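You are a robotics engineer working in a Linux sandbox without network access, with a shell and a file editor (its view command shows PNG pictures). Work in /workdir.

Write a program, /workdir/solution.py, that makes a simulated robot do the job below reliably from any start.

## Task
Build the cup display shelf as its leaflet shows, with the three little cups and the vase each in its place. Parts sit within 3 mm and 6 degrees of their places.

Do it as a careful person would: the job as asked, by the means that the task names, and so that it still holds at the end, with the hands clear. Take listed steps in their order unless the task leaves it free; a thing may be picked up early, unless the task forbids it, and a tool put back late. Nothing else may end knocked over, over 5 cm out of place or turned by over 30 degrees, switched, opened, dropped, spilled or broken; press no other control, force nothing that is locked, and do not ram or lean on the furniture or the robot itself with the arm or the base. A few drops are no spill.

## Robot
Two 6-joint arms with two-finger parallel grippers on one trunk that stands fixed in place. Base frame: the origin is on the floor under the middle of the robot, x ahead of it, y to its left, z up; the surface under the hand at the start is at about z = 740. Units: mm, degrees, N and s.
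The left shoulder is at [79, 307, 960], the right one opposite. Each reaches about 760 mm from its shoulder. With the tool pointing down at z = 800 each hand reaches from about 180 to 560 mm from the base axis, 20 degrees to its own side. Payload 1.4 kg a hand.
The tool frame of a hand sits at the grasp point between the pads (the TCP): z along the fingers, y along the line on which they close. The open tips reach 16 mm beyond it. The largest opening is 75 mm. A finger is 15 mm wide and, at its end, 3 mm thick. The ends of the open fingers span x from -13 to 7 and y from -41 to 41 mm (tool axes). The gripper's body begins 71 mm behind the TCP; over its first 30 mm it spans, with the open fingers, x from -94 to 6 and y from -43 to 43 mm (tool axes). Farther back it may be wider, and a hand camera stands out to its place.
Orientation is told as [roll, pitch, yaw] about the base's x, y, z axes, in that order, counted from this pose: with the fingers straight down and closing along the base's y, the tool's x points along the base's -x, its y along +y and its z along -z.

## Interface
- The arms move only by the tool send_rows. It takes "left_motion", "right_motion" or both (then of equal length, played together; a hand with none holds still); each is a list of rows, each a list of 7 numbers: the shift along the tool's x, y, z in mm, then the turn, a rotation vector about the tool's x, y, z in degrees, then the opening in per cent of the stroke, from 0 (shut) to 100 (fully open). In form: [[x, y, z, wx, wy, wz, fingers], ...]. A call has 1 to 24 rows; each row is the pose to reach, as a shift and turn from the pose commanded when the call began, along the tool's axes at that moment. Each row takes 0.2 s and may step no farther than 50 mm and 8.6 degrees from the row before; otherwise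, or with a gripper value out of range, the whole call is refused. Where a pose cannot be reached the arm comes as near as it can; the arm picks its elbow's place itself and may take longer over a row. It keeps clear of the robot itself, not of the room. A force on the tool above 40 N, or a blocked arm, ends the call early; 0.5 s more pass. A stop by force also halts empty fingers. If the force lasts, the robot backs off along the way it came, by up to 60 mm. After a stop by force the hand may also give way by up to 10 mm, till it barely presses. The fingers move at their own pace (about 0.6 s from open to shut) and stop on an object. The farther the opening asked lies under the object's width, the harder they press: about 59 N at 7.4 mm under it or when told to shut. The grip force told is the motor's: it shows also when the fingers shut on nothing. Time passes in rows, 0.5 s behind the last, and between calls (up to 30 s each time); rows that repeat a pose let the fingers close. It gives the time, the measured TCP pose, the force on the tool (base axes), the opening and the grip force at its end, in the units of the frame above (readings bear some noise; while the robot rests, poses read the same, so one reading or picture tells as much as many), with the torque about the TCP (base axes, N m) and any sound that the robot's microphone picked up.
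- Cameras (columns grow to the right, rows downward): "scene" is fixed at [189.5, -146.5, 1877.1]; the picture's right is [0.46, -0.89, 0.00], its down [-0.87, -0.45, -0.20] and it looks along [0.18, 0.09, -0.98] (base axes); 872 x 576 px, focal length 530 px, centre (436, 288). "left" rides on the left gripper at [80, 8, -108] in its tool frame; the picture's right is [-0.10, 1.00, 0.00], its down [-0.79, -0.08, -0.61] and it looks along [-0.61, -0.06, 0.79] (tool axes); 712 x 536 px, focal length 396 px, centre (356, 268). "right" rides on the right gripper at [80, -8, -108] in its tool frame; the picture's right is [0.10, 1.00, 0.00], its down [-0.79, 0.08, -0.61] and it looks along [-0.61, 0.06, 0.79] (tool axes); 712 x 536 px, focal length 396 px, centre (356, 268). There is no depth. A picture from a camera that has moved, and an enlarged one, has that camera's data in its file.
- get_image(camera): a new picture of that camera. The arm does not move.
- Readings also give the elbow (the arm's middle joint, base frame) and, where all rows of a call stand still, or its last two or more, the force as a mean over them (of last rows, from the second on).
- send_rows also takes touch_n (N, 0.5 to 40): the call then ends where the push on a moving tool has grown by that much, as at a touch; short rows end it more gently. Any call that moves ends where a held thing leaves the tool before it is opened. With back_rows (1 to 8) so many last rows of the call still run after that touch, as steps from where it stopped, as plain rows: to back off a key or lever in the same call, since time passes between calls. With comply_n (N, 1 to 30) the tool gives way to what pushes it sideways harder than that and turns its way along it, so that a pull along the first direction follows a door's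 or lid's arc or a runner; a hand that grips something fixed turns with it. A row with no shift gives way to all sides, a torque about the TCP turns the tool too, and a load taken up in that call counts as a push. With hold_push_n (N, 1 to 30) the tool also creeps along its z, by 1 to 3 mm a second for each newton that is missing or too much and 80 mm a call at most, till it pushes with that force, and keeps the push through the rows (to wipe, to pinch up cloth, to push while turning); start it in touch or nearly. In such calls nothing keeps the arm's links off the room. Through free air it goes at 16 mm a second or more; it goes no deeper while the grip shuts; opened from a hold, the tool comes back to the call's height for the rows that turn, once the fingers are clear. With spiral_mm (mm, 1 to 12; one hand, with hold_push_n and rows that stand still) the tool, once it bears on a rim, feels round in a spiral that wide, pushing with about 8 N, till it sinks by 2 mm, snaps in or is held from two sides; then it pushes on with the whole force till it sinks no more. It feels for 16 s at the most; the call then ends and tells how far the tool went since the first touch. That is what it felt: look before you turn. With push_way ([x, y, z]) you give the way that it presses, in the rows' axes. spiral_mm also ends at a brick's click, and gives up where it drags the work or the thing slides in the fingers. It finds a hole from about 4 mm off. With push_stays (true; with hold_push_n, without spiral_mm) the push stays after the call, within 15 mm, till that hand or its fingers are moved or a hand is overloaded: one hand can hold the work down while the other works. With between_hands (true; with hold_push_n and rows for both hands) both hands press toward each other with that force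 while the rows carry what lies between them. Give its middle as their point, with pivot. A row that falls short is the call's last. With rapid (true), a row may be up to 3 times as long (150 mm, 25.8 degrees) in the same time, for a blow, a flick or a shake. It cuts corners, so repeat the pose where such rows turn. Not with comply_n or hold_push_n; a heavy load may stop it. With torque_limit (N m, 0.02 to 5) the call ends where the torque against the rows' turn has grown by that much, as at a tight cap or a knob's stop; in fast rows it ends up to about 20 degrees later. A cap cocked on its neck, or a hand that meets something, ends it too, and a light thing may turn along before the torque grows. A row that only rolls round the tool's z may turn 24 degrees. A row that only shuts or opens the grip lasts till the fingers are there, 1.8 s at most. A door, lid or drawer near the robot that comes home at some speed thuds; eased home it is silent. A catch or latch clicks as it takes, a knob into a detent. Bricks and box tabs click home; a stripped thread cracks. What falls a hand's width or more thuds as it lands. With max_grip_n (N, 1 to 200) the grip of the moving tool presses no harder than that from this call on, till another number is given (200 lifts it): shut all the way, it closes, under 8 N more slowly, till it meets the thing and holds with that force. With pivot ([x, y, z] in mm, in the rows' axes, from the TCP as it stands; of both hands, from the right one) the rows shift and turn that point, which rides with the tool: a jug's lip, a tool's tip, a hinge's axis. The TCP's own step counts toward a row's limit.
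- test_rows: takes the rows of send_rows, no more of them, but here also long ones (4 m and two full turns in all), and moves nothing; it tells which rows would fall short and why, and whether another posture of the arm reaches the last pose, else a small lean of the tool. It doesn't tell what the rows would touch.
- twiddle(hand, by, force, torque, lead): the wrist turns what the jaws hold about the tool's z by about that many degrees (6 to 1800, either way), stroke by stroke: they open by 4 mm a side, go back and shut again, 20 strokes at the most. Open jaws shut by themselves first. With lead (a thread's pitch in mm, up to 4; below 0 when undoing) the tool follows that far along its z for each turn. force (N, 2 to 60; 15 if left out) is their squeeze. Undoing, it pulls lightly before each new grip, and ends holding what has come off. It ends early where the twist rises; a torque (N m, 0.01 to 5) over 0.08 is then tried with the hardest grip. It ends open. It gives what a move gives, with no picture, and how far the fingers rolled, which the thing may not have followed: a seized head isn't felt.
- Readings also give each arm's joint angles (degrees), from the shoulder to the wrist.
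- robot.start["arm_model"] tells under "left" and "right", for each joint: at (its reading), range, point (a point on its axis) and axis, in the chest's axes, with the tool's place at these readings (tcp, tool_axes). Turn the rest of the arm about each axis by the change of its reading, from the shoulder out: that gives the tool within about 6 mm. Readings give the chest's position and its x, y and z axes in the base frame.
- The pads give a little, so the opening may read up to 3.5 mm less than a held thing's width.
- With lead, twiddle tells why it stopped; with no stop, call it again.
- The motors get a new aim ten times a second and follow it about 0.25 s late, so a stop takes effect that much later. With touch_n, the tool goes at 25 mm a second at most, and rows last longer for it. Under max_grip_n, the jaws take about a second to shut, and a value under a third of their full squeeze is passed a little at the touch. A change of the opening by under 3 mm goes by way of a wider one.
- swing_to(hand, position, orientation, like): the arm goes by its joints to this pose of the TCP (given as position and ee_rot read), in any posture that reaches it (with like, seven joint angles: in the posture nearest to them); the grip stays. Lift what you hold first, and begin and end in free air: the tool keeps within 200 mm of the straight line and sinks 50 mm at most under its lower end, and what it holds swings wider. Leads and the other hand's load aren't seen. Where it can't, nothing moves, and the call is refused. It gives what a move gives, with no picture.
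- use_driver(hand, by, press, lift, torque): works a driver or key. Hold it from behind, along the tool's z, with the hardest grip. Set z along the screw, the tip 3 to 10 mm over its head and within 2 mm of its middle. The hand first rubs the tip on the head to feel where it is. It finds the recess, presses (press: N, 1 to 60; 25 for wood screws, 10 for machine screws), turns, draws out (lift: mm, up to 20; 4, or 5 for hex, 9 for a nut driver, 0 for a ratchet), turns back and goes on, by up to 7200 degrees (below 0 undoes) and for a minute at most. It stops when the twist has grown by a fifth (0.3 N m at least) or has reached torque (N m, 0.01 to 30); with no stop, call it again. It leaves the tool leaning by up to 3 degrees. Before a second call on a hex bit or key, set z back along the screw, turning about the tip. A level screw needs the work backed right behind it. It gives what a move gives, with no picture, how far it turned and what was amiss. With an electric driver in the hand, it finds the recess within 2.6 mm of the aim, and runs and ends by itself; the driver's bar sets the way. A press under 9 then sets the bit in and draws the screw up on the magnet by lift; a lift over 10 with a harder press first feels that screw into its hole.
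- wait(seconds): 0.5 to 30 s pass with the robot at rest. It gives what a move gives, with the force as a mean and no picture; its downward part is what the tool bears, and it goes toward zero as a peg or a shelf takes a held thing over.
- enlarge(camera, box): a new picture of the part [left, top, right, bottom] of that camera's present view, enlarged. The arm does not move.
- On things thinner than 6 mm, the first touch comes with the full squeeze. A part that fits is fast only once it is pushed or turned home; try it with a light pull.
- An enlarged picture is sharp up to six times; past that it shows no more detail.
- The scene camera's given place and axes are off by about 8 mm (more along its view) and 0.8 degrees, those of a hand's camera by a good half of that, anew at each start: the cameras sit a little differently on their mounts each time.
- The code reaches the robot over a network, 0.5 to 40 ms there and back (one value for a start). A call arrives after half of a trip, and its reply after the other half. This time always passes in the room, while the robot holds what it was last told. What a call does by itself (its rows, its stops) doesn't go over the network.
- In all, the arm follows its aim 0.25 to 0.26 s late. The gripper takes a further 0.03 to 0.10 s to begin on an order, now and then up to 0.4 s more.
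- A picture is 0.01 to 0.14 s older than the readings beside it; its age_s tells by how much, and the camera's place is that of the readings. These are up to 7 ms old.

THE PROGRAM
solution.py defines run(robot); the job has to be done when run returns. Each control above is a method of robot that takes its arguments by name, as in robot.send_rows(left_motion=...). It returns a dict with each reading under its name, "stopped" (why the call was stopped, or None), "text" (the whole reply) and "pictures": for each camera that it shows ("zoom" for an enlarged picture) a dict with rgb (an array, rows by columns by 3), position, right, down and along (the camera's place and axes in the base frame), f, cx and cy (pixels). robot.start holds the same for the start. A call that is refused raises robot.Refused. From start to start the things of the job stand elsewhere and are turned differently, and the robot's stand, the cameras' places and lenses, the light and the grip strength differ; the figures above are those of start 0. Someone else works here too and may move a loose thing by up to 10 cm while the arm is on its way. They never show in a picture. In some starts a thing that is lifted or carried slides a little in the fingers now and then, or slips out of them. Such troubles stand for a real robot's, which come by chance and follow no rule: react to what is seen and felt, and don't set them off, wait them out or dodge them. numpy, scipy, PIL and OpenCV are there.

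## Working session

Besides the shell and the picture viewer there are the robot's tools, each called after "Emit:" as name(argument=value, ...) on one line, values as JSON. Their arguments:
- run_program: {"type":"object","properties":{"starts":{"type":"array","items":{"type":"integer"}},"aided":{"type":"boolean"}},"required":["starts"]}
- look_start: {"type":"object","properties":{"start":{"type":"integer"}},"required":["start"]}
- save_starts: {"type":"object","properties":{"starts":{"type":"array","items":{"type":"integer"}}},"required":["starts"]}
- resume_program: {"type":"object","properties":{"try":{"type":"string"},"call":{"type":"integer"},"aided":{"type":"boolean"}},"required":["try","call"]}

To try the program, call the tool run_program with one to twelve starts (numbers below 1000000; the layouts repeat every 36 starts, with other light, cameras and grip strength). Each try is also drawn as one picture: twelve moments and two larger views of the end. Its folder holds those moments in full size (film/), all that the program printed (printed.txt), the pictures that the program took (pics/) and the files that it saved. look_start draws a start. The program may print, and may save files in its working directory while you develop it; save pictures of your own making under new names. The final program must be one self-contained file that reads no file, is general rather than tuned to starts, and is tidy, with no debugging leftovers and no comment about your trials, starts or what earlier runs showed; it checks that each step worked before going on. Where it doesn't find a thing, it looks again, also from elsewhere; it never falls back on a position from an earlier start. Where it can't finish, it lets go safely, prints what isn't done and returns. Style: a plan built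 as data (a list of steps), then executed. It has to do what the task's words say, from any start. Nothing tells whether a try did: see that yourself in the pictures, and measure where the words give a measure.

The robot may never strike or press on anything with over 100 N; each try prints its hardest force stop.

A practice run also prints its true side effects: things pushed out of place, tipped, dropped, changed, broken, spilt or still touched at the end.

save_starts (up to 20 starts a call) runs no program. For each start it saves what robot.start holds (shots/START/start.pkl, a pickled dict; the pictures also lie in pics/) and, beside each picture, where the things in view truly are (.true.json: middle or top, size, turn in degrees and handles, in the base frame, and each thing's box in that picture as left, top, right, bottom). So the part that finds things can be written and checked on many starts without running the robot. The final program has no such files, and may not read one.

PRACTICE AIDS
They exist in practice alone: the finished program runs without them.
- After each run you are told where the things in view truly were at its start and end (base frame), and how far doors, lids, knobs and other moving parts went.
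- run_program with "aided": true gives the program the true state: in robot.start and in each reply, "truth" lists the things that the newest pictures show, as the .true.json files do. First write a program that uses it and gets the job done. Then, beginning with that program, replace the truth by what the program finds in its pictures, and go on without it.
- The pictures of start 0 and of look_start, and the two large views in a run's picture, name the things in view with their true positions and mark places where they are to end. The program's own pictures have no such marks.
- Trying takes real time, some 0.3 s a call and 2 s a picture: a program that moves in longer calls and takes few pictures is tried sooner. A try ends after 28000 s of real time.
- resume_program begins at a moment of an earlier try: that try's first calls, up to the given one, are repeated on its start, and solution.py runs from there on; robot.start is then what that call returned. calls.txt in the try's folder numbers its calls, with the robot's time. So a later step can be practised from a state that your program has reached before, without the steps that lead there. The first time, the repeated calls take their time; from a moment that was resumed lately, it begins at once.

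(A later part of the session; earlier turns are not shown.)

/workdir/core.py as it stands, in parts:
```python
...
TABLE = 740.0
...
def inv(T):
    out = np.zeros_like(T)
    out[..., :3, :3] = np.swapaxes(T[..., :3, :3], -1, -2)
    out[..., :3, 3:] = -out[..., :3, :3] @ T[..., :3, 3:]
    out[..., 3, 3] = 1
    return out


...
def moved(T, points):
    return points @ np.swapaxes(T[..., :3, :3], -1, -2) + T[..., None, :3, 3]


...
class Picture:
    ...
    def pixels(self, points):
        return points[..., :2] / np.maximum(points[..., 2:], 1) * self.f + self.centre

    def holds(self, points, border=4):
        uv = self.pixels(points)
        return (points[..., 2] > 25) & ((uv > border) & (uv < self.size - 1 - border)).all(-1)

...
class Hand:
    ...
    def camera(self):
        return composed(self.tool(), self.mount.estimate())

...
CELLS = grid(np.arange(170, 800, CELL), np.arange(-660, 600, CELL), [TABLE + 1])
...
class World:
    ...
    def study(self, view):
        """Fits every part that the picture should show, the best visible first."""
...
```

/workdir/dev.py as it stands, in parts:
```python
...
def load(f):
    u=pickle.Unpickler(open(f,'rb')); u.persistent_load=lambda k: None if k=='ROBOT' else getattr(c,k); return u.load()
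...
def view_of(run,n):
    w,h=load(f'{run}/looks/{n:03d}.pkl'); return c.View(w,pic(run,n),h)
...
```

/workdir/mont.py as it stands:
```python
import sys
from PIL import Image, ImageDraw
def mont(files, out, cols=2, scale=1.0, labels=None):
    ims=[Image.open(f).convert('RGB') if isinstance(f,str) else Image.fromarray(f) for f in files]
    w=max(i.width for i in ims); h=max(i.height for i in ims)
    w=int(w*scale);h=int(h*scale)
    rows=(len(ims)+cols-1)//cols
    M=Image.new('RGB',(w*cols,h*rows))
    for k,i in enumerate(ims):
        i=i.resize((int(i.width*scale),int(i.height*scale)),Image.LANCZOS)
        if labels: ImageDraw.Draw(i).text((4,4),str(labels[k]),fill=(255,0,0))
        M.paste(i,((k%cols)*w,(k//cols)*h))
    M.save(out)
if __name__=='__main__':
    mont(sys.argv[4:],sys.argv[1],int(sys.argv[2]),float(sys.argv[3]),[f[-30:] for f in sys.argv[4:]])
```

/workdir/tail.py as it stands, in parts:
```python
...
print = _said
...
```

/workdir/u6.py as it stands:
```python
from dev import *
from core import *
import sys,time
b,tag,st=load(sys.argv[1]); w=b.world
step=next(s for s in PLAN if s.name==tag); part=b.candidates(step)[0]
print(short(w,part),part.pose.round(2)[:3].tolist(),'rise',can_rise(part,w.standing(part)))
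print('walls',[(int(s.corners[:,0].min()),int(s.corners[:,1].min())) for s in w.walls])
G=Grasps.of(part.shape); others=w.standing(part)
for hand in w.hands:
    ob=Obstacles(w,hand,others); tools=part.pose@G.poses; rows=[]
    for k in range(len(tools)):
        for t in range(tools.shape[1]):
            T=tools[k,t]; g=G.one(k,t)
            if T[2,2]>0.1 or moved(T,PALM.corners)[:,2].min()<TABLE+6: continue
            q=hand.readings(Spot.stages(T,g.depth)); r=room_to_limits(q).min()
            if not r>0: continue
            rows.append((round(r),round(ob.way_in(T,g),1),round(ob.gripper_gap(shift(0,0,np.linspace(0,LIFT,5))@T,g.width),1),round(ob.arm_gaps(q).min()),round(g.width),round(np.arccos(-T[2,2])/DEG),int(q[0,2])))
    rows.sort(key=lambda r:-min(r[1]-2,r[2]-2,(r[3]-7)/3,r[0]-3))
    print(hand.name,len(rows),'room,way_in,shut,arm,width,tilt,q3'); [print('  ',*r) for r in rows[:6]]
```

Emit:
run_program(starts=[18,19,20,21,22,23,24,25])

```text
start 18: the program ran to its end; ended at 1151 s after 536 calls; force stops 0; side effects: none; picture: runs/026_start18/film.png
truly, at the start (base frame, mm): shelf plinth middle [416.0, 86.0, 751.0], turned -93.0 degrees; short upright middle [388.0, 528.0, 783.0], turned -113.0 degrees; short upright middle [369.0, 482.0, 783.0], turned -113.0 degrees; tall upright middle [462.0, 497.0, 817.0], turned -113.0 degrees; short upright middle [423.0, 405.0, 783.0], turned -113.0 degrees; tall upright middle [443.0, 451.0, 817.0], turned -113.0 degrees; short upright middle [404.0, 359.0, 783.0], turned -113.0 degrees; four-slot board middle [579.0, 152.0, 746.0], turned 169.0 degrees; three-slot board middle [550.0, -96.0, 746.0], turned -119.0 degrees; long top board middle [362.0, -217.0, 746.0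], turned -86.0 degrees; end crest middle [551.0, 331.0, 760.0], turned -176.0 degrees; end crest middle [539.0, 477.0, 760.0], turned 163.0 degrees; thimble cup middle [293.0, 93.0, 756.0], turned 24.0 degrees; little vase middle [613.0, -369.0, 781.0], turned -82.0 degrees; thimble cup middle [464.0, -309.0, 756.0], turned 17.0 degrees; thimble cup middle [584.0, -247.0, 756.0], turned -119.0 degrees
truly, at the end (base frame, mm): shelf plinth middle [416.0, 86.0, 751.0], turned -93.0 degrees; short upright middle [413.0, 32.0, 923.0], turned -92.0 degrees; short upright middle [415.0, 66.0, 789.0], turned -93.0 degrees; tall upright middle [420.0, 177.0, 890.0], turned -93.0 degrees; short upright middle [416.0, 92.0, 856.0], turned -93.0 degrees; tall upright middle [410.0, -29.0, 823.0], turned 87.0 degrees; short upright middle [421.0, 201.0, 789.0], turned -93.0 degrees; four-slot board middle [418.0, 134.0, 823.0], turned 87.0 degrees; three-slot board middle [413.0, 32.0, 890.0], turned -93.0 degrees; long top board middle [416.0, 104.0, 957.0], turned -92.0 degrees; end crest middle [413.0, 9.0, 972.0], turned 88.0 degrees; end crest middle [421.0, 200.0, 972.0], turned 87.0 degrees; thimble cup middle [418.0, 134.0, 778.0], turned 137.0 degrees; little vase middle [412.0, 20.0, 803.0], turned -115.0 degrees; thimble cup middle [417.0, 133.0, 845.0], turned 4.0 degrees; thimble cup middle [417.0, 105.0, 979.0], turned -56.0 degrees
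The shelf is built.

start 19: the program ran to its end; ended at 1444 s after 676 calls; force stops 0; side effects: none; picture: runs/026_start19/film.png
truly, at the start (base frame, mm): shelf plinth middle [327.0, -91.0, 751.0], turned 92.0 degrees; short upright middle [435.0, 275.0, 783.0], turned -90.0 degrees; short upright middle [435.0, 225.0, 783.0], turned -90.0 degrees; tall upright middle [515.0, 275.0, 817.0], turned -90.0 degrees; short upright middle [515.0, 175.0, 783.0], turned -90.0 degrees; tall upright middle [515.0, 225.0, 817.0], turned -90.0 degrees; short upright middle [515.0, 125.0, 783.0], turned -90.0 degrees; four-slot board middle [537.0, -10.0, 746.0], turned -85.0 degrees; three-slot board middle [568.0, -198.0, 746.0], turned -81.0 degrees; long top board middle [351.0, -514.0, 746.0], turned 67.0 degrees; end crest middle [584.0, 319.0, 760.0], turned 178.0 degrees; end crest middle [598.0, 154.0, 760.0], turned 69.0 degrees; thimble cup middle [501.0, -534.0, 756.0], turned 107.0 degrees; little vase middle [439.0, -101.0, 781.0], turned 155.0 degrees; thimble cup middle [473.0, -284.0, 756.0], turned -27.0 degrees; thimble cup middle [555.0, -409.0, 756.0], turned 172.0 degrees
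truly, at the end (base frame, mm): shelf plinth middle [327.0, -91.0, 751.0], turned 92.0 degrees; short upright middle [327.0, -96.0, 856.0], turned -88.0 degrees; tall upright middle [330.0, -180.0, 890.0], turned -88.0 degrees; short upright middle [325.0, -36.0, 923.0], turned -88.0 degrees; tall upright middle [322.0, 24.0, 823.0], turned -88.0 degrees; four-slot board middle [328.0, -138.0, 823.0], turned -88.0 degrees; three-slot board middle [325.0, -36.0, 890.0], turned -88.0 degrees; long top board middle [328.0, -108.0, 957.0], turned 92.0 degrees; end crest middle [331.0, -204.0, 972.0], turned -89.0 degrees; end crest middle [325.0, -13.0, 972.0], turned 91.0 degrees; thimble cup middle [328.0, -139.0, 845.0], turned 149.0 degrees; thimble cup middle [327.0, -108.0, 979.0], turned -122.0 degrees
right crest: there is no way to grip it as it lies
right crest: there is no way to grip it as it lies
The shelf is built.

start 20: the program ran to its end; ended at 1501 s after 741 calls; force stops 0; side effects: none; picture: runs/026_start20/film.png
truly, at the start (base frame, mm): shelf plinth middle [461.0, 20.0, 751.0], turned 97.0 degrees; short upright middle [429.0, 389.0, 783.0], turned -75.0 degrees; short upright middle [441.0, 341.0, 783.0], turned -75.0 degrees; tall upright middle [506.0, 410.0, 817.0], turned -75.0 degrees; short upright middle [532.0, 314.0, 783.0], turned -75.0 degrees; tall upright middle [519.0, 362.0, 817.0], turned -75.0 degrees; short upright middle [545.0, 265.0, 783.0], turned -75.0 degrees; four-slot board middle [658.0, 135.0, 746.0], turned -89.0 degrees; three-slot board middle [577.0, -70.0, 746.0], turned -79.0 degrees; long top board middle [424.0, -334.0, 746.0], turned -35.0 degrees; end crest middle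 [472.0, 522.0, 760.0], turned -45.0 degrees; end crest middle [636.0, 446.0, 760.0], turned -78.0 degrees; thimble cup middle [415.0, -200.0, 756.0], turned -121.0 degrees; little vase middle [660.0, -422.0, 781.0], turned 84.0 degrees; thimble cup middle [357.0, -26.0, 756.0], turned -109.0 degrees; thimble cup middle [604.0, -266.0, 756.0], turned -84.0 degrees
truly, at the end (base frame, mm): shelf plinth middle [461.0, 20.0, 751.0], turned 97.0 degrees; short upright middle [462.0, 15.0, 856.0], turned -83.0 degrees; short upright middle [459.0, 40.0, 789.0], turned -83.0 degrees; tall upright middle [471.0, -70.0, 890.0], turned -84.0 degrees; short upright middle [455.0, 75.0, 923.0], turned -83.0 degrees; tall upright middle [448.0, 134.0, 823.0], turned -83.0 degrees; short upright middle [474.0, -94.0, 789.0], turned -83.0 degrees; four-slot board middle [467.0, -27.0, 823.0], turned -84.0 degrees; three-slot board middle [455.0, 75.0, 890.0], turned -83.0 degrees; long top board middle [463.0, 2.0, 957.0], turned -84.0 degrees; end crest middle [474.0, -92.0, 972.0], turned 96.0 degrees; end crest middle [453.0, 97.0, 972.0], turned -83.0 degrees; thimble cup middle [466.0, -27.0, 778.0], turned -146.0 degrees; little vase middle [453.0, 87.0, 803.0], turned 162.0 degrees; thimble cup middle [467.0, -26.0, 845.0], turned 40.0 degrees; thimble cup middle [463.0, 2.0, 979.0], turned -54.0 degrees
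green cup: it does not lie as it did
The shelf is built.

start 21: the program ran to its end; ended at 1506 s after 699 calls; force stops 0; side effects: none; picture: runs/026_start21/film.png
truly, at the start (base frame, mm): shelf plinth middle [462.0, 20.0, 751.0], turned -90.0 degrees; short upright middle [435.0, 425.0, 783.0], turned -90.0 degrees; short upright middle [435.0, 375.0, 783.0], turned -90.0 degrees; tall upright middle [515.0, 425.0, 817.0], turned -90.0 degrees; short upright middle [515.0, 325.0, 783.0], turned -90.0 degrees; tall upright middle [515.0, 375.0, 817.0], turned -90.0 degrees; short upright middle [515.0, 275.0, 783.0], turned -90.0 degrees; four-slot board middle [558.0, 136.0, 746.0], turned -87.0 degrees; three-slot board middle [589.0, -75.0, 746.0], turned 87.0 degrees; long top board middle [391.0, -301.0, 746.0], turned -89.0 degrees; end crest middle [607.0, 437.0, 760.0], turned 28.0 degrees; end crest middle [351.0, 271.0, 760.0], turned -162.0 degrees; thimble cup middle [327.0, 77.0, 756.0], turned -50.0 degrees; little vase middle [604.0, -410.0, 781.0], turned 120.0 degrees; thimble cup middle [479.0, -298.0, 756.0], turned 105.0 degrees; thimble cup middle [324.0, -59.0, 756.0], turned -115.0 degrees
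truly, at the end (base frame, mm): shelf plinth middle [462.0, 20.0, 751.0], turned -90.0 degrees; short upright middle [461.0, -35.0, 923.0], turned -90.0 degrees; short upright middle [461.0, 0.0, 789.0], turned -90.0 degrees; tall upright middle [461.0, 110.0, 890.0], turned -90.0 degrees; short upright middle [461.0, 25.0, 856.0], turned -90.0 degrees; tall upright middle [462.0, -95.0, 823.0], turned 90.0 degrees; short upright middle [461.0, 135.0, 789.0], turned -90.0 degrees; four-slot board middle [461.0, 68.0, 823.0], turned -90.0 degrees; three-slot board middle [461.0, -35.0, 890.0], turned 90.0 degrees; long top board middle [461.0, 38.0, 957.0], turned -90.0 degrees; end crest middle [655.0, 536.0, 760.0], turned 35.0 degrees; end crest middle [460.0, 133.0, 972.0], turned -91.0 degrees; thimble cup middle [461.0, 67.0, 778.0], turned 6.0 degrees; little vase middle [462.0, -46.0, 803.0], turned 77.0 degrees; thimble cup middle [461.0, 69.0, 845.0], turned 143.0 degrees; thimble cup middle [461.0, 38.0, 979.0], turned -84.0 degrees
right crest: there is no way to grip it as it lies
right crest: there is no way to grip it as it lies
right crest: there is no way to grip it as it lies
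right crest: there is no way to grip it as it lies
right crest: there is no way to grip it as it lies
right crest: there is no way to grip it as it lies
right crest: there is no way to grip it as it lies
right crest: there is no way to grip it as it lies
right crest: there is no way to grip it as it lies
right crest: there is no way to grip it as it lies
right crest: there is no way to grip it as it lies
right crest: there is no way to grip it as it lies
Not done: right crest

start 22: the program ran to its end; ended at 1427 s after 734 calls; force stops 0; side effects: none; picture: runs/026_start22/film.png
truly, at the start (base frame, mm): shelf plinth middle [425.0, 95.0, 751.0], turned 11.0 degrees; short upright middle [385.0, 425.0, 783.0], turned -90.0 degrees; short upright middle [385.0, 375.0, 783.0], turned -90.0 degrees; tall upright middle [465.0, 425.0, 817.0], turned -90.0 degrees; short upright middle [465.0, 325.0, 783.0], turned -90.0 degrees; tall upright middle [465.0, 375.0, 817.0], turned -90.0 degrees; short upright middle [465.0, 275.0, 783.0], turned -90.0 degrees; four-slot board middle [572.0, 323.0, 746.0], turned -81.0 degrees; three-slot board middle [478.0, -144.0, 746.0], turned -131.0 degrees; long top board middle [300.0, -238.0, 746.0], turned -90.0 degrees; end crest middle [281.0, 218.0, 760.0], turned 124.0 degrees; end crest middle [503.0, 522.0, 760.0], turned -70.0 degrees; thimble cup middle [538.0, -343.0, 756.0], turned -77.0 degrees; little vase middle [396.0, -282.0, 781.0], turned 43.0 degrees; thimble cup middle [399.0, -425.0, 756.0], turned 171.0 degrees; thimble cup middle [320.0, -57.0, 756.0], turned 14.0 degrees
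truly, at the end (base frame, mm): shelf plinth middle [425.0, 95.0, 751.0], turned 11.0 degrees; short upright middle [478.0, 105.0, 923.0], turned -169.0 degrees; tall upright middle [336.0, 77.0, 890.0], turned -168.0 degrees; tall upright middle [537.0, 117.0, 823.0], turned -168.0 degrees; short upright middle [312.0, 72.0, 789.0], turned -169.0 degrees; four-slot board middle [378.0, 85.0, 823.0], turned -169.0 degrees; three-slot board middle [478.0, 106.0, 890.0], turned -169.0 degrees; long top board middle [407.0, 91.0, 957.0], turned 11.0 degrees; end crest middle [501.0, 110.0, 972.0], turned -169.0 degrees; end crest middle [314.0, 73.0, 972.0], turned -168.0 degrees; thimble cup middle [408.0, 91.0, 979.0], turned 28.0 degrees; little tea tin middle [300.0, -705.0, 753.0], turned -120.0 degrees; little tea tin middle [380.0, -705.0, 753.0], turned -100.0 degrees; slotted parts holder middle [425.0, 350.0, 748.0], turned -90.0 degrees; little tea tin middle [460.0, -705.0, 753.0], turned -80.0 degrees
The shelf is built.

start 23: the program ran to its end; ended at 1425 s after 681 calls; force stops 0; side effects: none; picture: runs/026_start23/film.png
truly, at the start (base frame, mm): shelf plinth middle [477.0, -17.0, 751.0], turned -90.0 degrees; short upright middle [522.0, 428.0, 783.0], turned -84.0 degrees; short upright middle [527.0, 378.0, 783.0], turned -84.0 degrees; tall upright middle [602.0, 436.0, 817.0], turned -84.0 degrees; short upright middle [612.0, 337.0, 783.0], turned -84.0 degrees; tall upright middle [607.0, 387.0, 817.0], turned -84.0 degrees; short upright middle [617.0, 287.0, 783.0], turned -84.0 degrees; four-slot board middle [571.0, 119.0, 746.0], turned -86.0 degrees; three-slot board middle [581.0, -65.0, 746.0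], turned -80.0 degrees; long top board middle [393.0, -358.0, 746.0], turned -114.0 degrees; end crest middle [402.0, 388.0, 760.0], turned -12.0 degrees; end crest middle [458.0, 222.0, 760.0], turned 98.0 degrees; thimble cup middle [310.0, 189.0, 756.0], turned -178.0 degrees; little vase middle [507.0, -457.0, 781.0], turned 160.0 degrees; thimble cup middle [513.0, -228.0, 756.0], turned 17.0 degrees; thimble cup middle [347.0, 7.0, 756.0], turned -52.0 degrees
truly, at the end (base frame, mm): shelf plinth middle [477.0, -17.0, 751.0], turned -90.0 degrees; short upright middle [477.0, -12.0, 856.0], turned -90.0 degrees; short upright middle [478.0, 98.0, 789.0], turned 90.0 degrees; tall upright middle [478.0, 73.0, 890.0], turned -90.0 degrees; short upright middle [476.0, -72.0, 923.0], turned -91.0 degrees; tall upright middle [477.0, -132.0, 823.0], turned -89.0 degrees; short upright middle [477.0, -37.0, 789.0], turned -90.0 degrees; four-slot board middle [478.0, 30.0, 823.0], turned -90.0 degrees; three-slot board middle [477.0, -72.0, 890.0], turned 90.0 degrees; long top board middle [477.0, 0.0, 957.0], turned -91.0 degrees; end crest middle [478.0, 96.0, 972.0], turned -90.0 degrees; end crest middle [475.0, -95.0, 972.0], turned -91.0 degrees; thimble cup middle [477.0, 31.0, 778.0], turned -82.0 degrees; little vase middle [476.0, -84.0, 803.0], turned -145.0 degrees; thimble cup middle [477.0, 30.0, 845.0], turned 39.0 degrees; thimble cup middle [477.0, 0.0, 979.0], turned -21.0 degrees
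The shelf is built.

start 24: the program ran to its end; ended at 2721 s after 1166 calls; force stops 0; side effects: none; picture: runs/026_start24/film.png
truly, at the start (base frame, mm): shelf plinth middle [425.0, 90.0, 751.0], turned 99.0 degrees; short upright middle [400.0, 448.0, 783.0], turned -93.0 degrees; short upright middle [397.0, 398.0, 783.0], turned -93.0 degrees; tall upright middle [480.0, 443.0, 817.0], turned -93.0 degrees; short upright middle [474.0, 344.0, 783.0], turned -93.0 degrees; tall upright middle [477.0, 394.0, 817.0], turned -93.0 degrees; short upright middle [472.0, 294.0, 783.0], turned -93.0 degrees; four-slot board middle [589.0, 243.0, 746.0], turned -76.0 degrees; three-slot board middle [547.0, -19.0, 746.0], turned -90.0 degrees; long top board middle [419.0, -147.0, 746.0], turned 3.0 degrees; end crest middle [586.0, 432.0, 760.0], turned -147.0 degrees; end crest middle [312.0, 579.0, 760.0], turned -156.0 degrees; thimble cup middle [592.0, -287.0, 756.0], turned -22.0 degrees; thimble cup middle [357.0, -261.0, 756.0], turned 12.0 degrees; thimble cup middle [296.0, 42.0, 756.0], turned -154.0 degrees; slotted parts holder middle [436.0, 371.0, 748.0], turned -93.0 degrees
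truly, at the end (base frame, mm): shelf plinth middle [425.0, 90.0, 751.0], turned 99.0 degrees; short upright middle [416.0, 145.0, 923.0], turned -81.0 degrees; short upright middle [426.0, 85.0, 856.0], turned 99.0 degrees; tall upright middle [439.0, 1.0, 890.0], turned 99.0 degrees; short upright middle [422.0, 110.0, 789.0], turned -81.0 degrees; tall upright middle [407.0, 204.0, 823.0], turned 99.0 degrees; short upright middle [444.0, -23.0, 789.0], turned 99.0 degrees; four-slot board middle [433.0, 44.0, 823.0], turned -81.0 degrees; three-slot board middle [416.0, 145.0, 890.0], turned -81.0 degrees; long top board middle [428.0, 73.0, 957.0], turned -81.0 degrees; end crest middle [443.0, -22.0, 972.0], turned 99.0 degrees; end crest middle [312.0, 579.0, 760.0], turned -156.0 degrees; thimble cup middle [433.0, 44.0, 778.0], turned -9.0 degrees; little vase middle [415.0, 157.0, 803.0], turned 165.0 degrees; thimble cup middle [434.0, 44.0, 845.0], turned 108.0 degrees; thimble cup middle [428.0, 73.0, 979.0], turned -116.0 degrees
vase: it does not lie as it did
right crest: it is not to be seen
right crest: it is not to be seen
right crest: it is not to be seen
Not done: right crest

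start 25: the program ran to its end; ended at 1716 s after 767 calls; force stops 0; side effects: none; picture: runs/026_start25/film.png
truly, at the start (base frame, mm): shelf plinth middle [350.0, -44.0, 751.0], turned -84.0 degrees; short upright middle [253.0, 359.0, 783.0], turned -87.0 degrees; short upright middle [256.0, 309.0, 783.0], turned -87.0 degrees; tall upright middle [333.0, 363.0, 817.0], turned -87.0 degrees; short upright middle [338.0, 263.0, 783.0], turned -87.0 degrees; tall upright middle [336.0, 313.0, 817.0], turned -87.0 degrees; short upright middle [341.0, 213.0, 783.0], turned -87.0 degrees; four-slot board middle [472.0, 77.0, 746.0], turned -77.0 degrees; three-slot board middle [473.0, -108.0, 746.0], turned -96.0 degrees; long top board middle [216.0, -271.0, 746.0], turned -105.0 degrees; end crest middle [457.0, 344.0, 760.0], turned -82.0 degrees; end crest middle [277.0, 166.0, 762.0], turned 51.0 degrees; thimble cup middle [502.0, -441.0, 756.0], turned 178.0 degrees; little vase middle [382.0, -463.0, 781.0], turned -91.0 degrees; thimble cup middle [356.0, -251.0, 756.0], turned 147.0 degrees; thimble cup middle [452.0, -276.0, 756.0], turned 65.0 degrees
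truly, at the end (base frame, mm): shelf plinth middle [350.0, -44.0, 751.0], turned -84.0 degrees; short upright middle [351.0, -38.0, 856.0], turned 96.0 degrees; short upright middle [356.0, -97.0, 923.0], turned 95.0 degrees; tall upright middle [341.0, 47.0, 890.0], turned 95.0 degrees; short upright middle [353.0, -63.0, 789.0], turned -84.0 degrees; tall upright middle [362.0, -158.0, 823.0], turned 95.0 degrees; short upright middle [339.0, 71.0, 789.0], turned -84.0 degrees; four-slot board middle [346.0, 4.0, 823.0], turned -84.0 degrees; three-slot board middle [356.0, -98.0, 890.0], turned -85.0 degrees; long top board middle [348.0, -25.0, 957.0], turned 96.0 degrees; end crest middle [339.0, 70.0, 972.0], turned -84.0 degrees; end crest middle [357.0, -120.0, 972.0], turned 96.0 degrees; thimble cup middle [346.0, 4.0, 778.0], turned -64.0 degrees; little vase middle [357.0, -112.0, 803.0], turned 158.0 degrees; thimble cup middle [346.0, 4.0, 845.0], turned 90.0 degrees; thimble cup middle [348.0, -26.0, 979.0], turned 25.0 degrees
left crest: it is hard to get at from this side
right crest: out of reach
The shelf is built.
```

```bash
cd /workdir; export OMP_NUM_THREADS=1; grep -n "crest\|=====" runs/026_start21/log.txt | grep -v "TRANSFER\|d0\.[0-9])" | cut -c1-230 | head -60
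```

```text
3:[  18 c4 t12] look 1 scene 7 good +plinth0[469  12 740] +three3[597 -82 740] +top4[ 403 -310  740] +crest12[609 428 751] +cup14[335 -68 740] +cup15[ 490 -307  740] +cup16[337  68 740]
5:[  30 c7 t22] look 2 left 1 good +crest13[342 266 751]
9:[  47 c12 t34] look 4 left 7 good plinth0(1.00 n276 d10.7) holder1(0.99 n156 d6.2) +four2[564 139 740] three3(0.97 n176 d10.0) short9(0.86 n99 d7.3) crest13(0.88 n78 d6.8) cup16(0.57 n47 d11.5)
21:[ 101 c25 t69] ===== think snapshot at call 25
22:[ 202 c25 t69] ===== low left upright snapshot at call 25
61:[ 364 c67 t171] ===== low middle upright snapshot at call 67
107:[ 533 c118 t261] ===== tall right upright snapshot at call 118
142:[ 645 c159 t341] ===== green cup snapshot at call 159
194:[ 781 c215 t429] ===== vase snapshot at call 215
226:[ 885 c245 t500] ===== four-slot board snapshot at call 245
261:[ 975 c279 t564] ===== blue cup snapshot at call 279
301:[1085 c322 t639] ===== tall left upright snapshot at call 322
332:[1170 c351 t699] ===== second middle upright snapshot at call 351
363:[1266 c381 t761] ===== three-slot board snapshot at call 381
418:[1409 c435 t869] ===== top upright snapshot at call 435
450:[1494 c465 t931] ===== top board snapshot at call 465
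485:[1583 c501 t1002] ===== white cup snapshot at call 501
529:[1686 c544 t1076] ===== left crest snapshot at call 544
542:[1726 c559 t1112] look 166 left 6 good crest13(0.94 n110 d1.1)
551:[1759 c567 t1132] look 168 right 12 good crest13(0.75 n44 d1.1)
565:[1790 c580 t1148] ===== right crest snapshot at call 580
569:[1810 c584 t1166] MAKEWAY crest12 [[0.89, -0.46, -0.02, 613.12], [0.46, 0.89, -0.01, 438.0], [0.02, -0.0, 1.0, 751.11]]
570:[1811 c584 t1166] SHOVE crest12 left [616. 391. 765.] [605. 454. 765.]
578:[1833 c594 t1192] SAID right crest: there is no way to grip it as it lies
580:[1841 c597 t1200] look 176 left 2 good +crest12[621 454 751]
583:[1845 c599 t1204] ===== right crest snapshot at call 599
586:[1858 c601 t1212] MAKEWAY crest12 [[-0.91, 0.41, -0.02, 620.73], [-0.41, -0.91, -0.01, 454.46], [-0.02, 0.0, 1.0, 750.91]]
587:[1859 c601 t1212] SHOVE crest12 left [619. 406. 763.] [612. 446. 763.]
595:[1877 c607 t1232] SAID right crest: there is no way to grip it as it lies
597:[1883 c609 t1236] look 180 left 2 good +crest12[625 465 751]
600:[1886 c611 t1239] ===== right crest snapshot at call 611
603:[1898 c613 t1247] MAKEWAY crest12 [[-0.81, 0.59, -0.02, 624.79], [-0.59, -0.81, -0.01, 465.37], [-0.02, 0.0, 1.0, 750.9]]
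604:[1899 c613 t1247] SHOVE crest12 left [616. 434. 765.] [623. 473. 765.]
612:[1915 c619 t1265] SAID right crest: there is no way to grip it as it lies
614:[1924 c622 t1272] look 184 left 3 good +crest12[635 480 751]
617:[1930 c624 t1278] ===== right crest snapshot at call 624
620:[1943 c626 t1287] MAKEWAY crest12 [[-0.9, 0.43, -0.02, 635.29], [-0.43, -0.9, -0.01, 480.55], [-0.02, 0.0, 1.0, 751.14]]
621:[1944 c626 t1287] SHOVE crest12 left [619. 440. 762.] [626. 480. 762.]
629:[1963 c632 t1306] SAID right crest: there is no way to grip it as it lies
631:[1970 c635 t1312] look 188 left 2 good +crest12[645 492 751]
634:[1976 c637 t1317] ===== right crest snapshot at call 637
637:[1988 c639 t1326] MAKEWAY crest12 [[0.87, -0.5, -0.01, 645.47], [0.5, 0.87, -0.0, 491.92], [0.01, -0.0, 1.0, 750.44]]
638:[1989 c639 t1326] SHOVE crest12 left [644. 445. 762.] [633. 508. 762.]
646:[2010 c648 t1352] SAID right crest: there is no way to grip it as it lies
648:[2016 c651 t1358] look 192 left 2 good +crest12[654 513 751]
651:[2020 c653 t1363] ===== right crest snapshot at call 653
654:[2031 c655 t1371] MAKEWAY crest12 [[-0.87, 0.5, -0.01, 654.14], [-0.5, -0.87, -0.01, 512.69], [-0.01, 0.0, 1.0, 750.55]]
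655:[2032 c655 t1371] SHOVE crest12 left [653. 466. 762.] [642. 529. 762.]
663:[2046 c661 t1389] SAID right crest: there is no way to grip it as it lies
665:[2052 c664 t1396] look 196 left 2 good +crest12[661 537 751]
668:[2057 c666 t1401] ===== right crest snapshot at call 666
671:[2068 c668 t1409] MAKEWAY crest12 [[-0.83, 0.56, -0.02, 661.22], [-0.56, -0.83, -0.01, 537.26], [-0.02, 0.0, 1.0, 750.53]]
672:[2069 c668 t1409] SAID right crest: there is no way to grip it as it lies
673:[2069 c668 t1409] ===== right crest snapshot at call 668
675:[2079 c670 t1417] look 199 left 1 good crest12(0.90 n105 d5.1)
676:[2079 c670 t1417] MAKEWAY crest12 [[0.82, -0.57, -0.02, 665.65], [0.57, 0.82, -0.01, 539.53], [0.02, 0.0, 1.0, 751.62]]
677:[2080 c670 t1417] SAID right crest: there is no way to grip it as it lies
678:[2080 c670 t1417] ===== right crest snapshot at call 670
681:[2090 c672 t1425] MAKEWAY crest12 [[0.82, -0.57, -0.02, 665.16], [0.57, 0.82, -0.01, 539.62], [0.02, 0.0, 1.0, 751.58]]
682:[2091 c672 t1425] SAID right crest: there is no way to grip it as it lies
```

View /workdir/runs/026_start21/film.png

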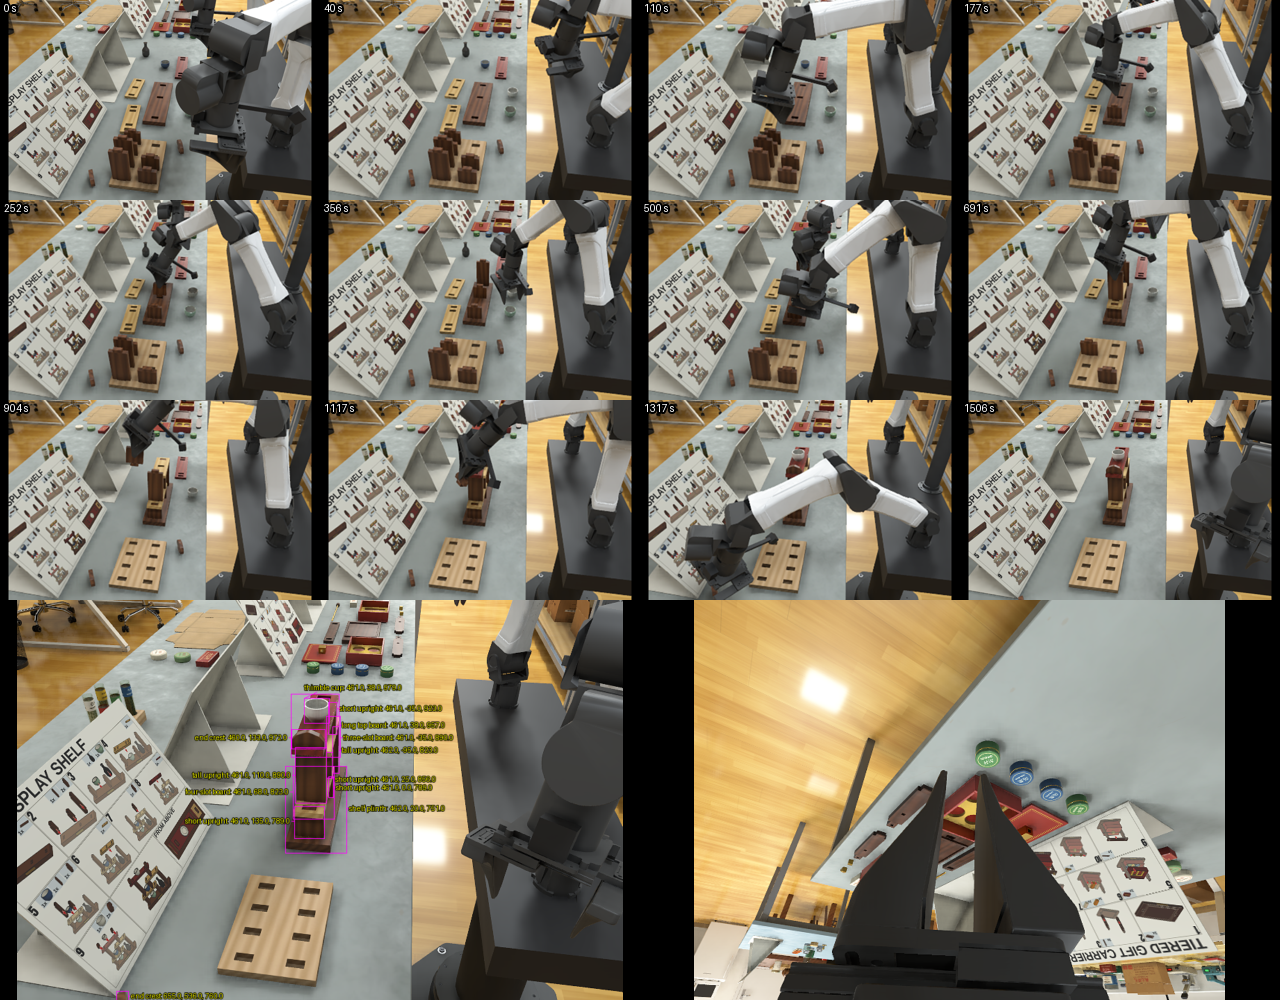

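```bash
cd /workdir; export OMP_NUM_THREADS=1; python u6.py runs/026_start21/snap_580.pkl; grep -n "=====\|SAID\|MAKEWAY\|SHOVE\|TRANSFER crest" runs/026_start19/log.txt | tail -12 | cut -c1-220;  grep -n "=====\|SAID\|MAKEWAY\|SHOVE\|TRANSFER crest" runs/026_start25/log.txt | tail -16 | cut -c1-220
```

```text
crest12 [[0.89, -0.46, -0.02, 613.14], [0.46, 0.89, -0.01, 437.98], [0.02, -0.0, 1.0, 751.12]] rise True
walls [(710, -660), (790, -570), (637, -480), (660, -390), (660, -300), (660, -210), (660, -120), (650, -30), (637, 60), (637, 150), (637, 240), (637, 330), (680, 420), (750, 510)]
left 50 room,way_in,shut,arm,width,tilt,q3
   66 0.4 4.8 -7 56 51 4
   65 -0.3 4.0 -12 56 51 4
   65 -4.8 -0.4 -7 56 51 2
   64 -4.8 -0.4 -14 56 54 5
   64 0.5 4.8 -14 56 54 7
   64 -5.6 -1.2 -11 56 51 2
right 0 room,way_in,shut,arm,width,tilt,q3
615:[2057 c615 t1287] MAKEWAY crest13 [[0.36, -0.93, 0.0, 595.75], [0.93, 0.36, -0.01, 151.27], [0.01, 0.0, 1.0, 750.92]]
616:[2057 c615 t1287] SHOVE crest13 left [582. 174. 763.] [594. 111. 763.]
624:[2073 c623 t1310] SAID right crest: there is no way to grip it as it lies
629:[2080 c627 t1318] ===== right crest snapshot at call 627
632:[2091 c629 t1325] MAKEWAY crest13 [[0.18, -0.98, -0.0, 595.36], [0.98, 0.18, -0.01, 101.81], [0.01, -0.0, 1.0, 750.62]]
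633:[2091 c629 t1325] SHOVE crest13 left [597. 121. 763.] [565.  65. 763.]
641:[2107 c635 t1345] SAID right crest: there is no way to grip it as it lies
646:[2117 c639 t1355] ===== right crest snapshot at call 639
647:[2123 c639 t1355] TRANSFER crest13 left w12 depth 30 tilt 38>37 [589.  57. 751.] -> [322. -14. 963.] GOAL q [-29.  67. -37. -56.  27.  42.] [-57.  16.  -2. -35.  31.  53.]
676:[2202 c665 t1406] ===== review snapshot at call 665
685:[2242 c676 t1444] SAID The shelf is built.
686:[2242 c676 t1444] ===== end snapshot at call 676
642:[2251 c638 t1408] ===== white cup snapshot at call 638
674:[2341 c666 t1470] ===== left crest snapshot at call 666
675:[2341 c666 t1470] TRANSFER crest12 left w56 depth 30 tilt 20>20 [458. 345. 750.] -> [342.  69. 963.] GOAL q [ 10.  42.   7. -47. -20. -93.] [-37.  13.  -1. -26. -16. -47.]
679:[2354 c670 t1485] SAID left crest: it is hard to get at from this side
680:[2354 c670 t1485] ===== left crest snapshot at call 670
681:[2355 c670 t1485] TRANSFER crest12 left w12 depth 30 tilt 20>20 [458. 343. 750.] -> [342.  69. 963.] GOAL q [  6.  34.  22. -76.   1.   1.] [-41.  13.  -2. -26.  14.  44.]
710:[2440 c696 t1538] ===== right crest snapshot at call 696
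711:[2446 c696 t1538] TRANSFER crest13 left w56 depth 30 tilt 22>30 [280. 167. 753.] -> [ 363. -120.  963.] GOAL q [ -27.   24.   37.  -50.  -20. -103.] [-51.  40. -39. -28. -17. -31.]
725:[2488 c713 t1583] SAID right crest: out of reach
726:[2488 c713 t1583] ===== right crest snapshot at call 713
727:[2490 c713 t1583] TRANSFER crest13 left w56 depth 30 tilt 23>26 [276. 167. 795.] -> [482.  65. 751.] station q [ -27.   17.   35.  -40.  -20. -103.] [-27.  45.   2. -70. -15. -33.]
739:[2530 c726 t1612] ===== right crest snapshot at call 726
740:[2537 c726 t1612] TRANSFER crest13 left w56 depth 30 tilt 30>30 [481.  65. 750.] -> [ 363. -121.  963.] GOAL q [-26.  43.   7. -76. -17. -32.] [-51.  40. -39. -28. -17. -31.]
769:[2624 c753 t1670] ===== review snapshot at call 753
779:[2669 c767 t1716] SAID The shelf is built.
780:[2669 c767 t1716] ===== end snapshot at call 767
```

```bash
cd /workdir; grep -n "=====\|SAID\|MAKEWAY\|SHOVE\|+crest\|+vase\|LOST" runs/026_start24/log.txt | cut -c1-200; python - <<'E'
import json,glob,numpy as np,collections
d=collections.defaultdict(list)
for f in glob.glob('/workdir/shots/*/pics/000_*.true.json'):
    for t in json.load(open(f))['things']: d[t['name']].append(t['centre'][:2])
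for k,v in d.items():
    v=np.array(v); print(k,len(v),v.min(0),v.max(0))
print(sorted(int(f.split('/')[-1]) for f in glob.glob('/workdir/shots/*')))
E
```

```text
3:[  17 c4 t12] look 1 scene 8 good +holder1[439 377 740] +tall6[482 450 756] +tall7[480 400 756] +short8[402 453 756] +short9[400 403 756] +short10[478 350 756] +short11[476 300 756] +crest12[588 441
16:[  85 c19 t59] look 7 right 4 good +vase5[ 654 -379  740] +cup16[ 599 -280  740]
72:[ 379 c90 t263] ===== think snapshot at call 90
73:[ 403 c90 t263] ===== low left upright snapshot at call 90
111:[ 559 c129 t364] ===== low middle upright snapshot at call 129
150:[ 693 c169 t448] ===== tall right upright snapshot at call 169
199:[ 840 c220 t551] ===== green cup snapshot at call 220
245:[ 981 c271 t645] ===== vase snapshot at call 271
250:[ 996 c276 t662] SAID vase: it does not lie as it did
251:[ 996 c276 t662] ===== vase snapshot at call 276
304:[1165 c332 t758] ===== four-slot board snapshot at call 332
343:[1287 c373 t841] ===== blue cup snapshot at call 373
399:[1464 c431 t949] ===== tall left upright snapshot at call 431
444:[1605 c482 t1052] look 159 left 6 good tall6(0.90 n184 d0.9) +crest13[ 493 -387  765]
445:[1608 c483 t1052] look 160 right 15 good tall6(0.74 n114 d0.3) LOST:crest13[ 493 -387  765]
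446:[1608 c483 t1052] ===== second middle upright snapshot at call 483
481:[1714 c524 t1136] ===== three-slot board snapshot at call 524
520:[1835 c567 t1224] ===== top upright snapshot at call 567
565:[1973 c616 t1313] ===== top board snapshot at call 616
600:[2059 c655 t1390] ===== white cup snapshot at call 655
660:[2204 c706 t1480] ===== white cup snapshot at call 706
693:[2292 c733 t1537] ===== white cup snapshot at call 733
725:[2366 c757 t1588] ===== left crest snapshot at call 757
819:[2685 c868 t1880] ===== right crest snapshot at call 868
880:[2918 c950 t2115] SAID right crest: it is not to be seen
890:[2945 c961 t2143] ===== right crest snapshot at call 961
950:[3151 c1039 t2364] SAID right crest: it is not to be seen
960:[3175 c1051 t2393] ===== right crest snapshot at call 1051
1020:[3381 c1131 t2624] SAID right crest: it is not to be seen
1030:[3405 c1142 t2653] ===== review snapshot at call 1142
1038:[3432 c1152 t2683] ===== review snapshot at call 1152
1045:[3447 c1158 t2697] ===== review snapshot at call 1158
1053:[3469 c1166 t2721] SAID Not done: right crest
1054:[3469 c1166 t2721] ===== end snapshot at call 1166
shelf plinth 54 [ 324. -129.] [497.  63.]
short upright 216 [267.  91.] [595. 494.]
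tall upright 108 [347. 191.] [588. 505.]
four-slot board 54 [509. -53.] [650. 176.]
three-slot board 54 [ 322. -266.] [650. -53.]
long top board 54 [ 266. -578.] [453.  25.]
end crest 105 [257. -60.] [651. 464.]
thimble cup 159 [ 213. -495.] [604.   4.]
little vase 54 [ 214. -582.] [ 640. -154.]
slotted parts holder 6 [367. 184.] [550. 267.]
[0, 1, 2, 3, 4, 5, 6, 7, 8, 9, 10, 11, 12, 13, 14, 15, 16, 17]
```

```bash
cd /workdir; export OMP_NUM_THREADS=1; cat > u20.py <<'E'
# draw the walls' front faces and the not-bare cells into saved looks
from dev import *
from core import *
import sys
run=sys.argv[1]; ims=[]
b,tag,st=load(sorted(glob.glob(run+'/snap_*.pkl'),key=lambda f:int(f.split('_')[-1][:-4]))[0]); W=b.world
for n in map(int,sys.argv[2:]):
    v=view_of(run,n); v.world.study(v); img=v.picture.rgb.copy(); C=inv(v.camera()[0])
    for s in W.walls:
        x,y=s.corners[:,0].min(),s.corners[:,1].min()
        p=moved(C,np.array([[x,y,TABLE],[x,y+90,TABLE]]))
        if p[:,2].min()>20: uv=v.picture.pixels(p).astype(int); cv2.line(img,tuple(map(int,uv[0])),tuple(map(int,uv[1])),(255,0,0),1,cv2.LINE_AA)
    p=moved(C,CELLS[(W.bare<0.5*W.seen)&(CELLS[:,0]>520)]); p=p[v.picture.holds(p)]
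    for u in v.picture.pixels(p).astype(int): cv2.circle(img,tuple(map(int,u)),1,(0,0,255),-1)
    ims.append(cv2.resize(img,(712,536)))
mont(ims,'m.png',2,1.0)
E
python u20.py runs/026_start21 1 3 4 174; sed -n 565,580p runs/026_start21/log.txt | cut -c1-150
```

```text
[1790 c580 t1148] ===== right crest snapshot at call 580
[1805 c582 t1161]    travel r x2 way 520 err [ 0.  -0.5  1.9] 0.6deg dq [-0.14 -0.36 -0.1  -0.14  0.23  0.27] F [-1.7, 1.2, -1.0] w15.8
[1808 c583 t1166]    travel l x1 way 378 err [-0.9 -0.4 -1.1] 0.3deg dq [ 0.04  0.01  0.19  0.   -0.14  0.11] F [-5.5, -2.3, -1.4] w75.1
[1810 c584 t1166] look 174 left 2 good
[1810 c584 t1166] MAKEWAY crest12 [[0.89, -0.46, -0.02, 613.12], [0.46, 0.89, -0.01, 438.0], [0.02, -0.0, 1.0, 751.11]]
[1811 c584 t1166] SHOVE crest12 left [616. 391. 765.] [605. 454. 765.]
[1816 c586 t1174]    travel l x2 way 87 err [ 0.7 -0.5  0.1] 0.4deg dq [-0.13 -0.02  0.05 -0.24  0.19 -0.13] F [-0.6, -0.2, -0.5] w0.0
[1818 c587 t1174] look 175 left 2 good
[1821 c588 t1178]    slide l x1 way 58 err [-0.2  0.6  0.9] 0.3deg dq [ 0.05 -0.37  0.61 -0.53  0.07  0.04] F [-0.6, -0.1, 0.3] w0.0
[1823 c589 t1180]    slide l x1 way 13 err [-2.3 -0.7  0.2] 0.4deg dq [-0.03 -0.34  0.49  0.2   0.06  0.01] F [-4.2, -0.6, -1.1] w0.0
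[1826 c592 t1184]    ease l x4 free way 13 err [0.6 0.7 1.6] 0.1deg dq [ 0.04 -0.09 -0.19  0.17  0.08  0.03] F [1.8, 1.1, -0.5] w0.0
[1830 c593 t1188]    slide l x1 free way 63 err [ 0.4 -0.2  2.1] 0.2deg dq [-0.08 -0.32  0.16 -0.02  0.15  0.12] F [-0.4, 0.4, -0.6] w0.0
[1833 c594 t1192]    slide l x1 free way 70 err [0.5 0.  2.6] 0.3deg dq [ 0.02 -0.26 -0.   -0.02 -0.14 -0.15] F [-3.9, -1.2, -0.5] w0.0
[1833 c594 t1192] SAID right crest: there is no way to grip it as it lies
[1839 c596 t1200]    travel l x2 way 118 err [-1.1 -0.5 -7.8] 1.0deg dq [ 0.04  0.81  0.23 -0.05 -0.2   0.18] F [7.1, 0.4, -0.5] w74.7
[1841 c597 t1200] look 176 left 2 good +crest12[621 454 751]
```

View /workdir/m.png

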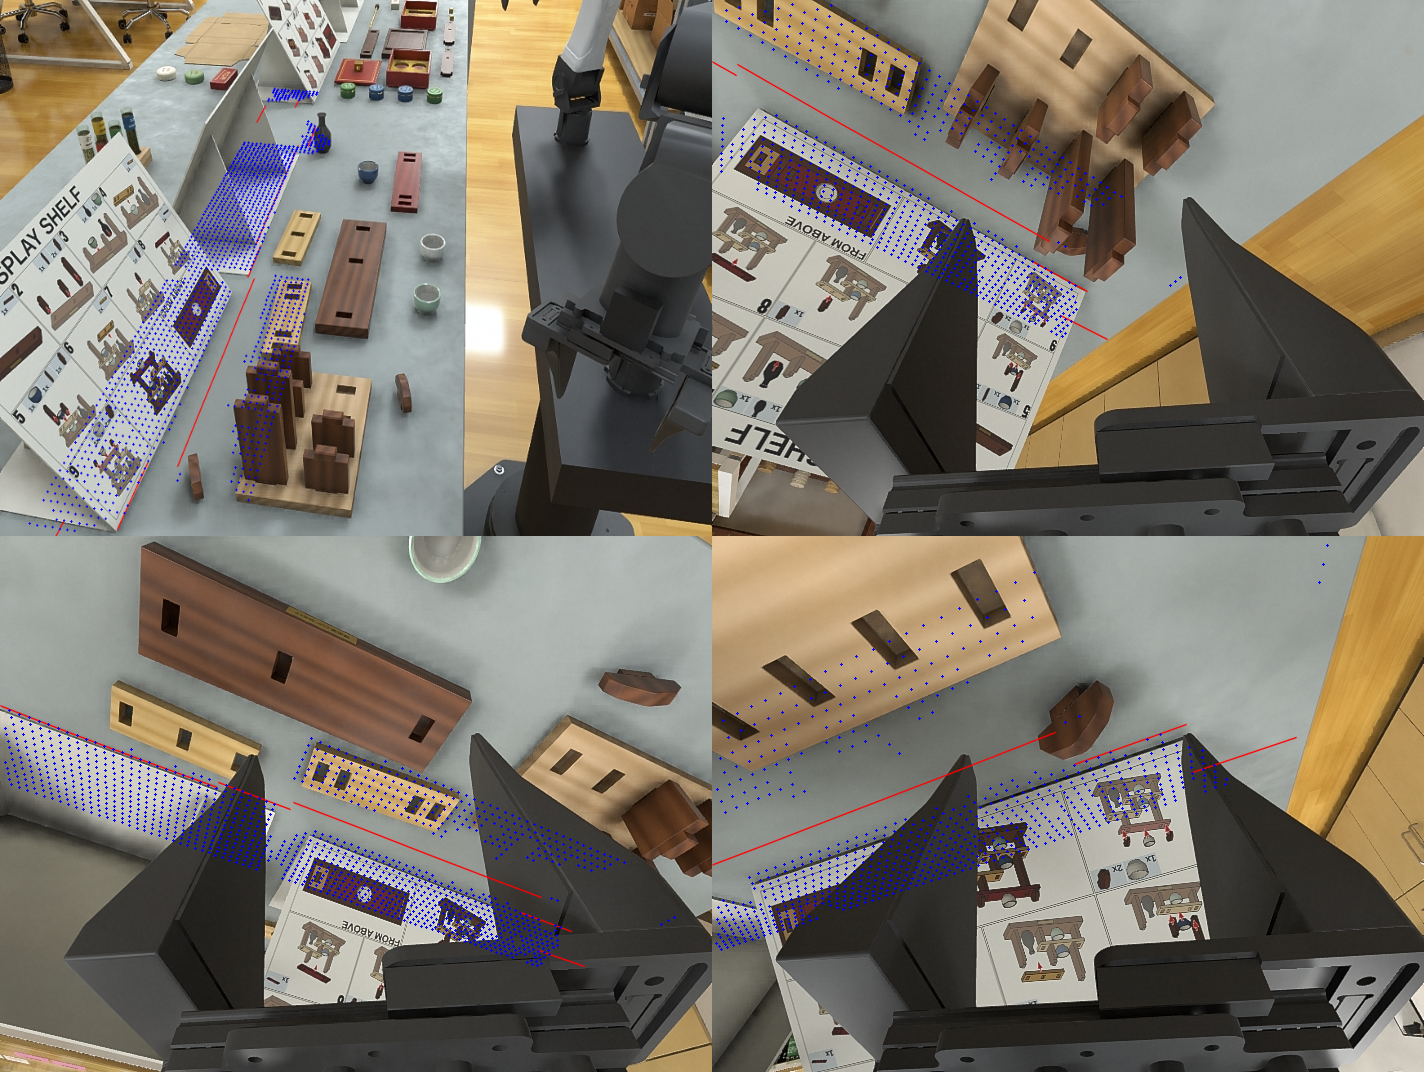

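```bash
cd /workdir; export OMP_NUM_THREADS=1; cat > u21.py <<'E'
from dev import *
from core import *
import sys
ims=[]
for s in sys.argv[1:]:
    run=glob.glob('runs/*_start'+s)[-1]; v=view_of(run,1); ims.append(v.picture.rgb)
mont(ims,'m.png',2,1.0)
E
python u21.py 21 19 24 22
```

```text
(no output)
```

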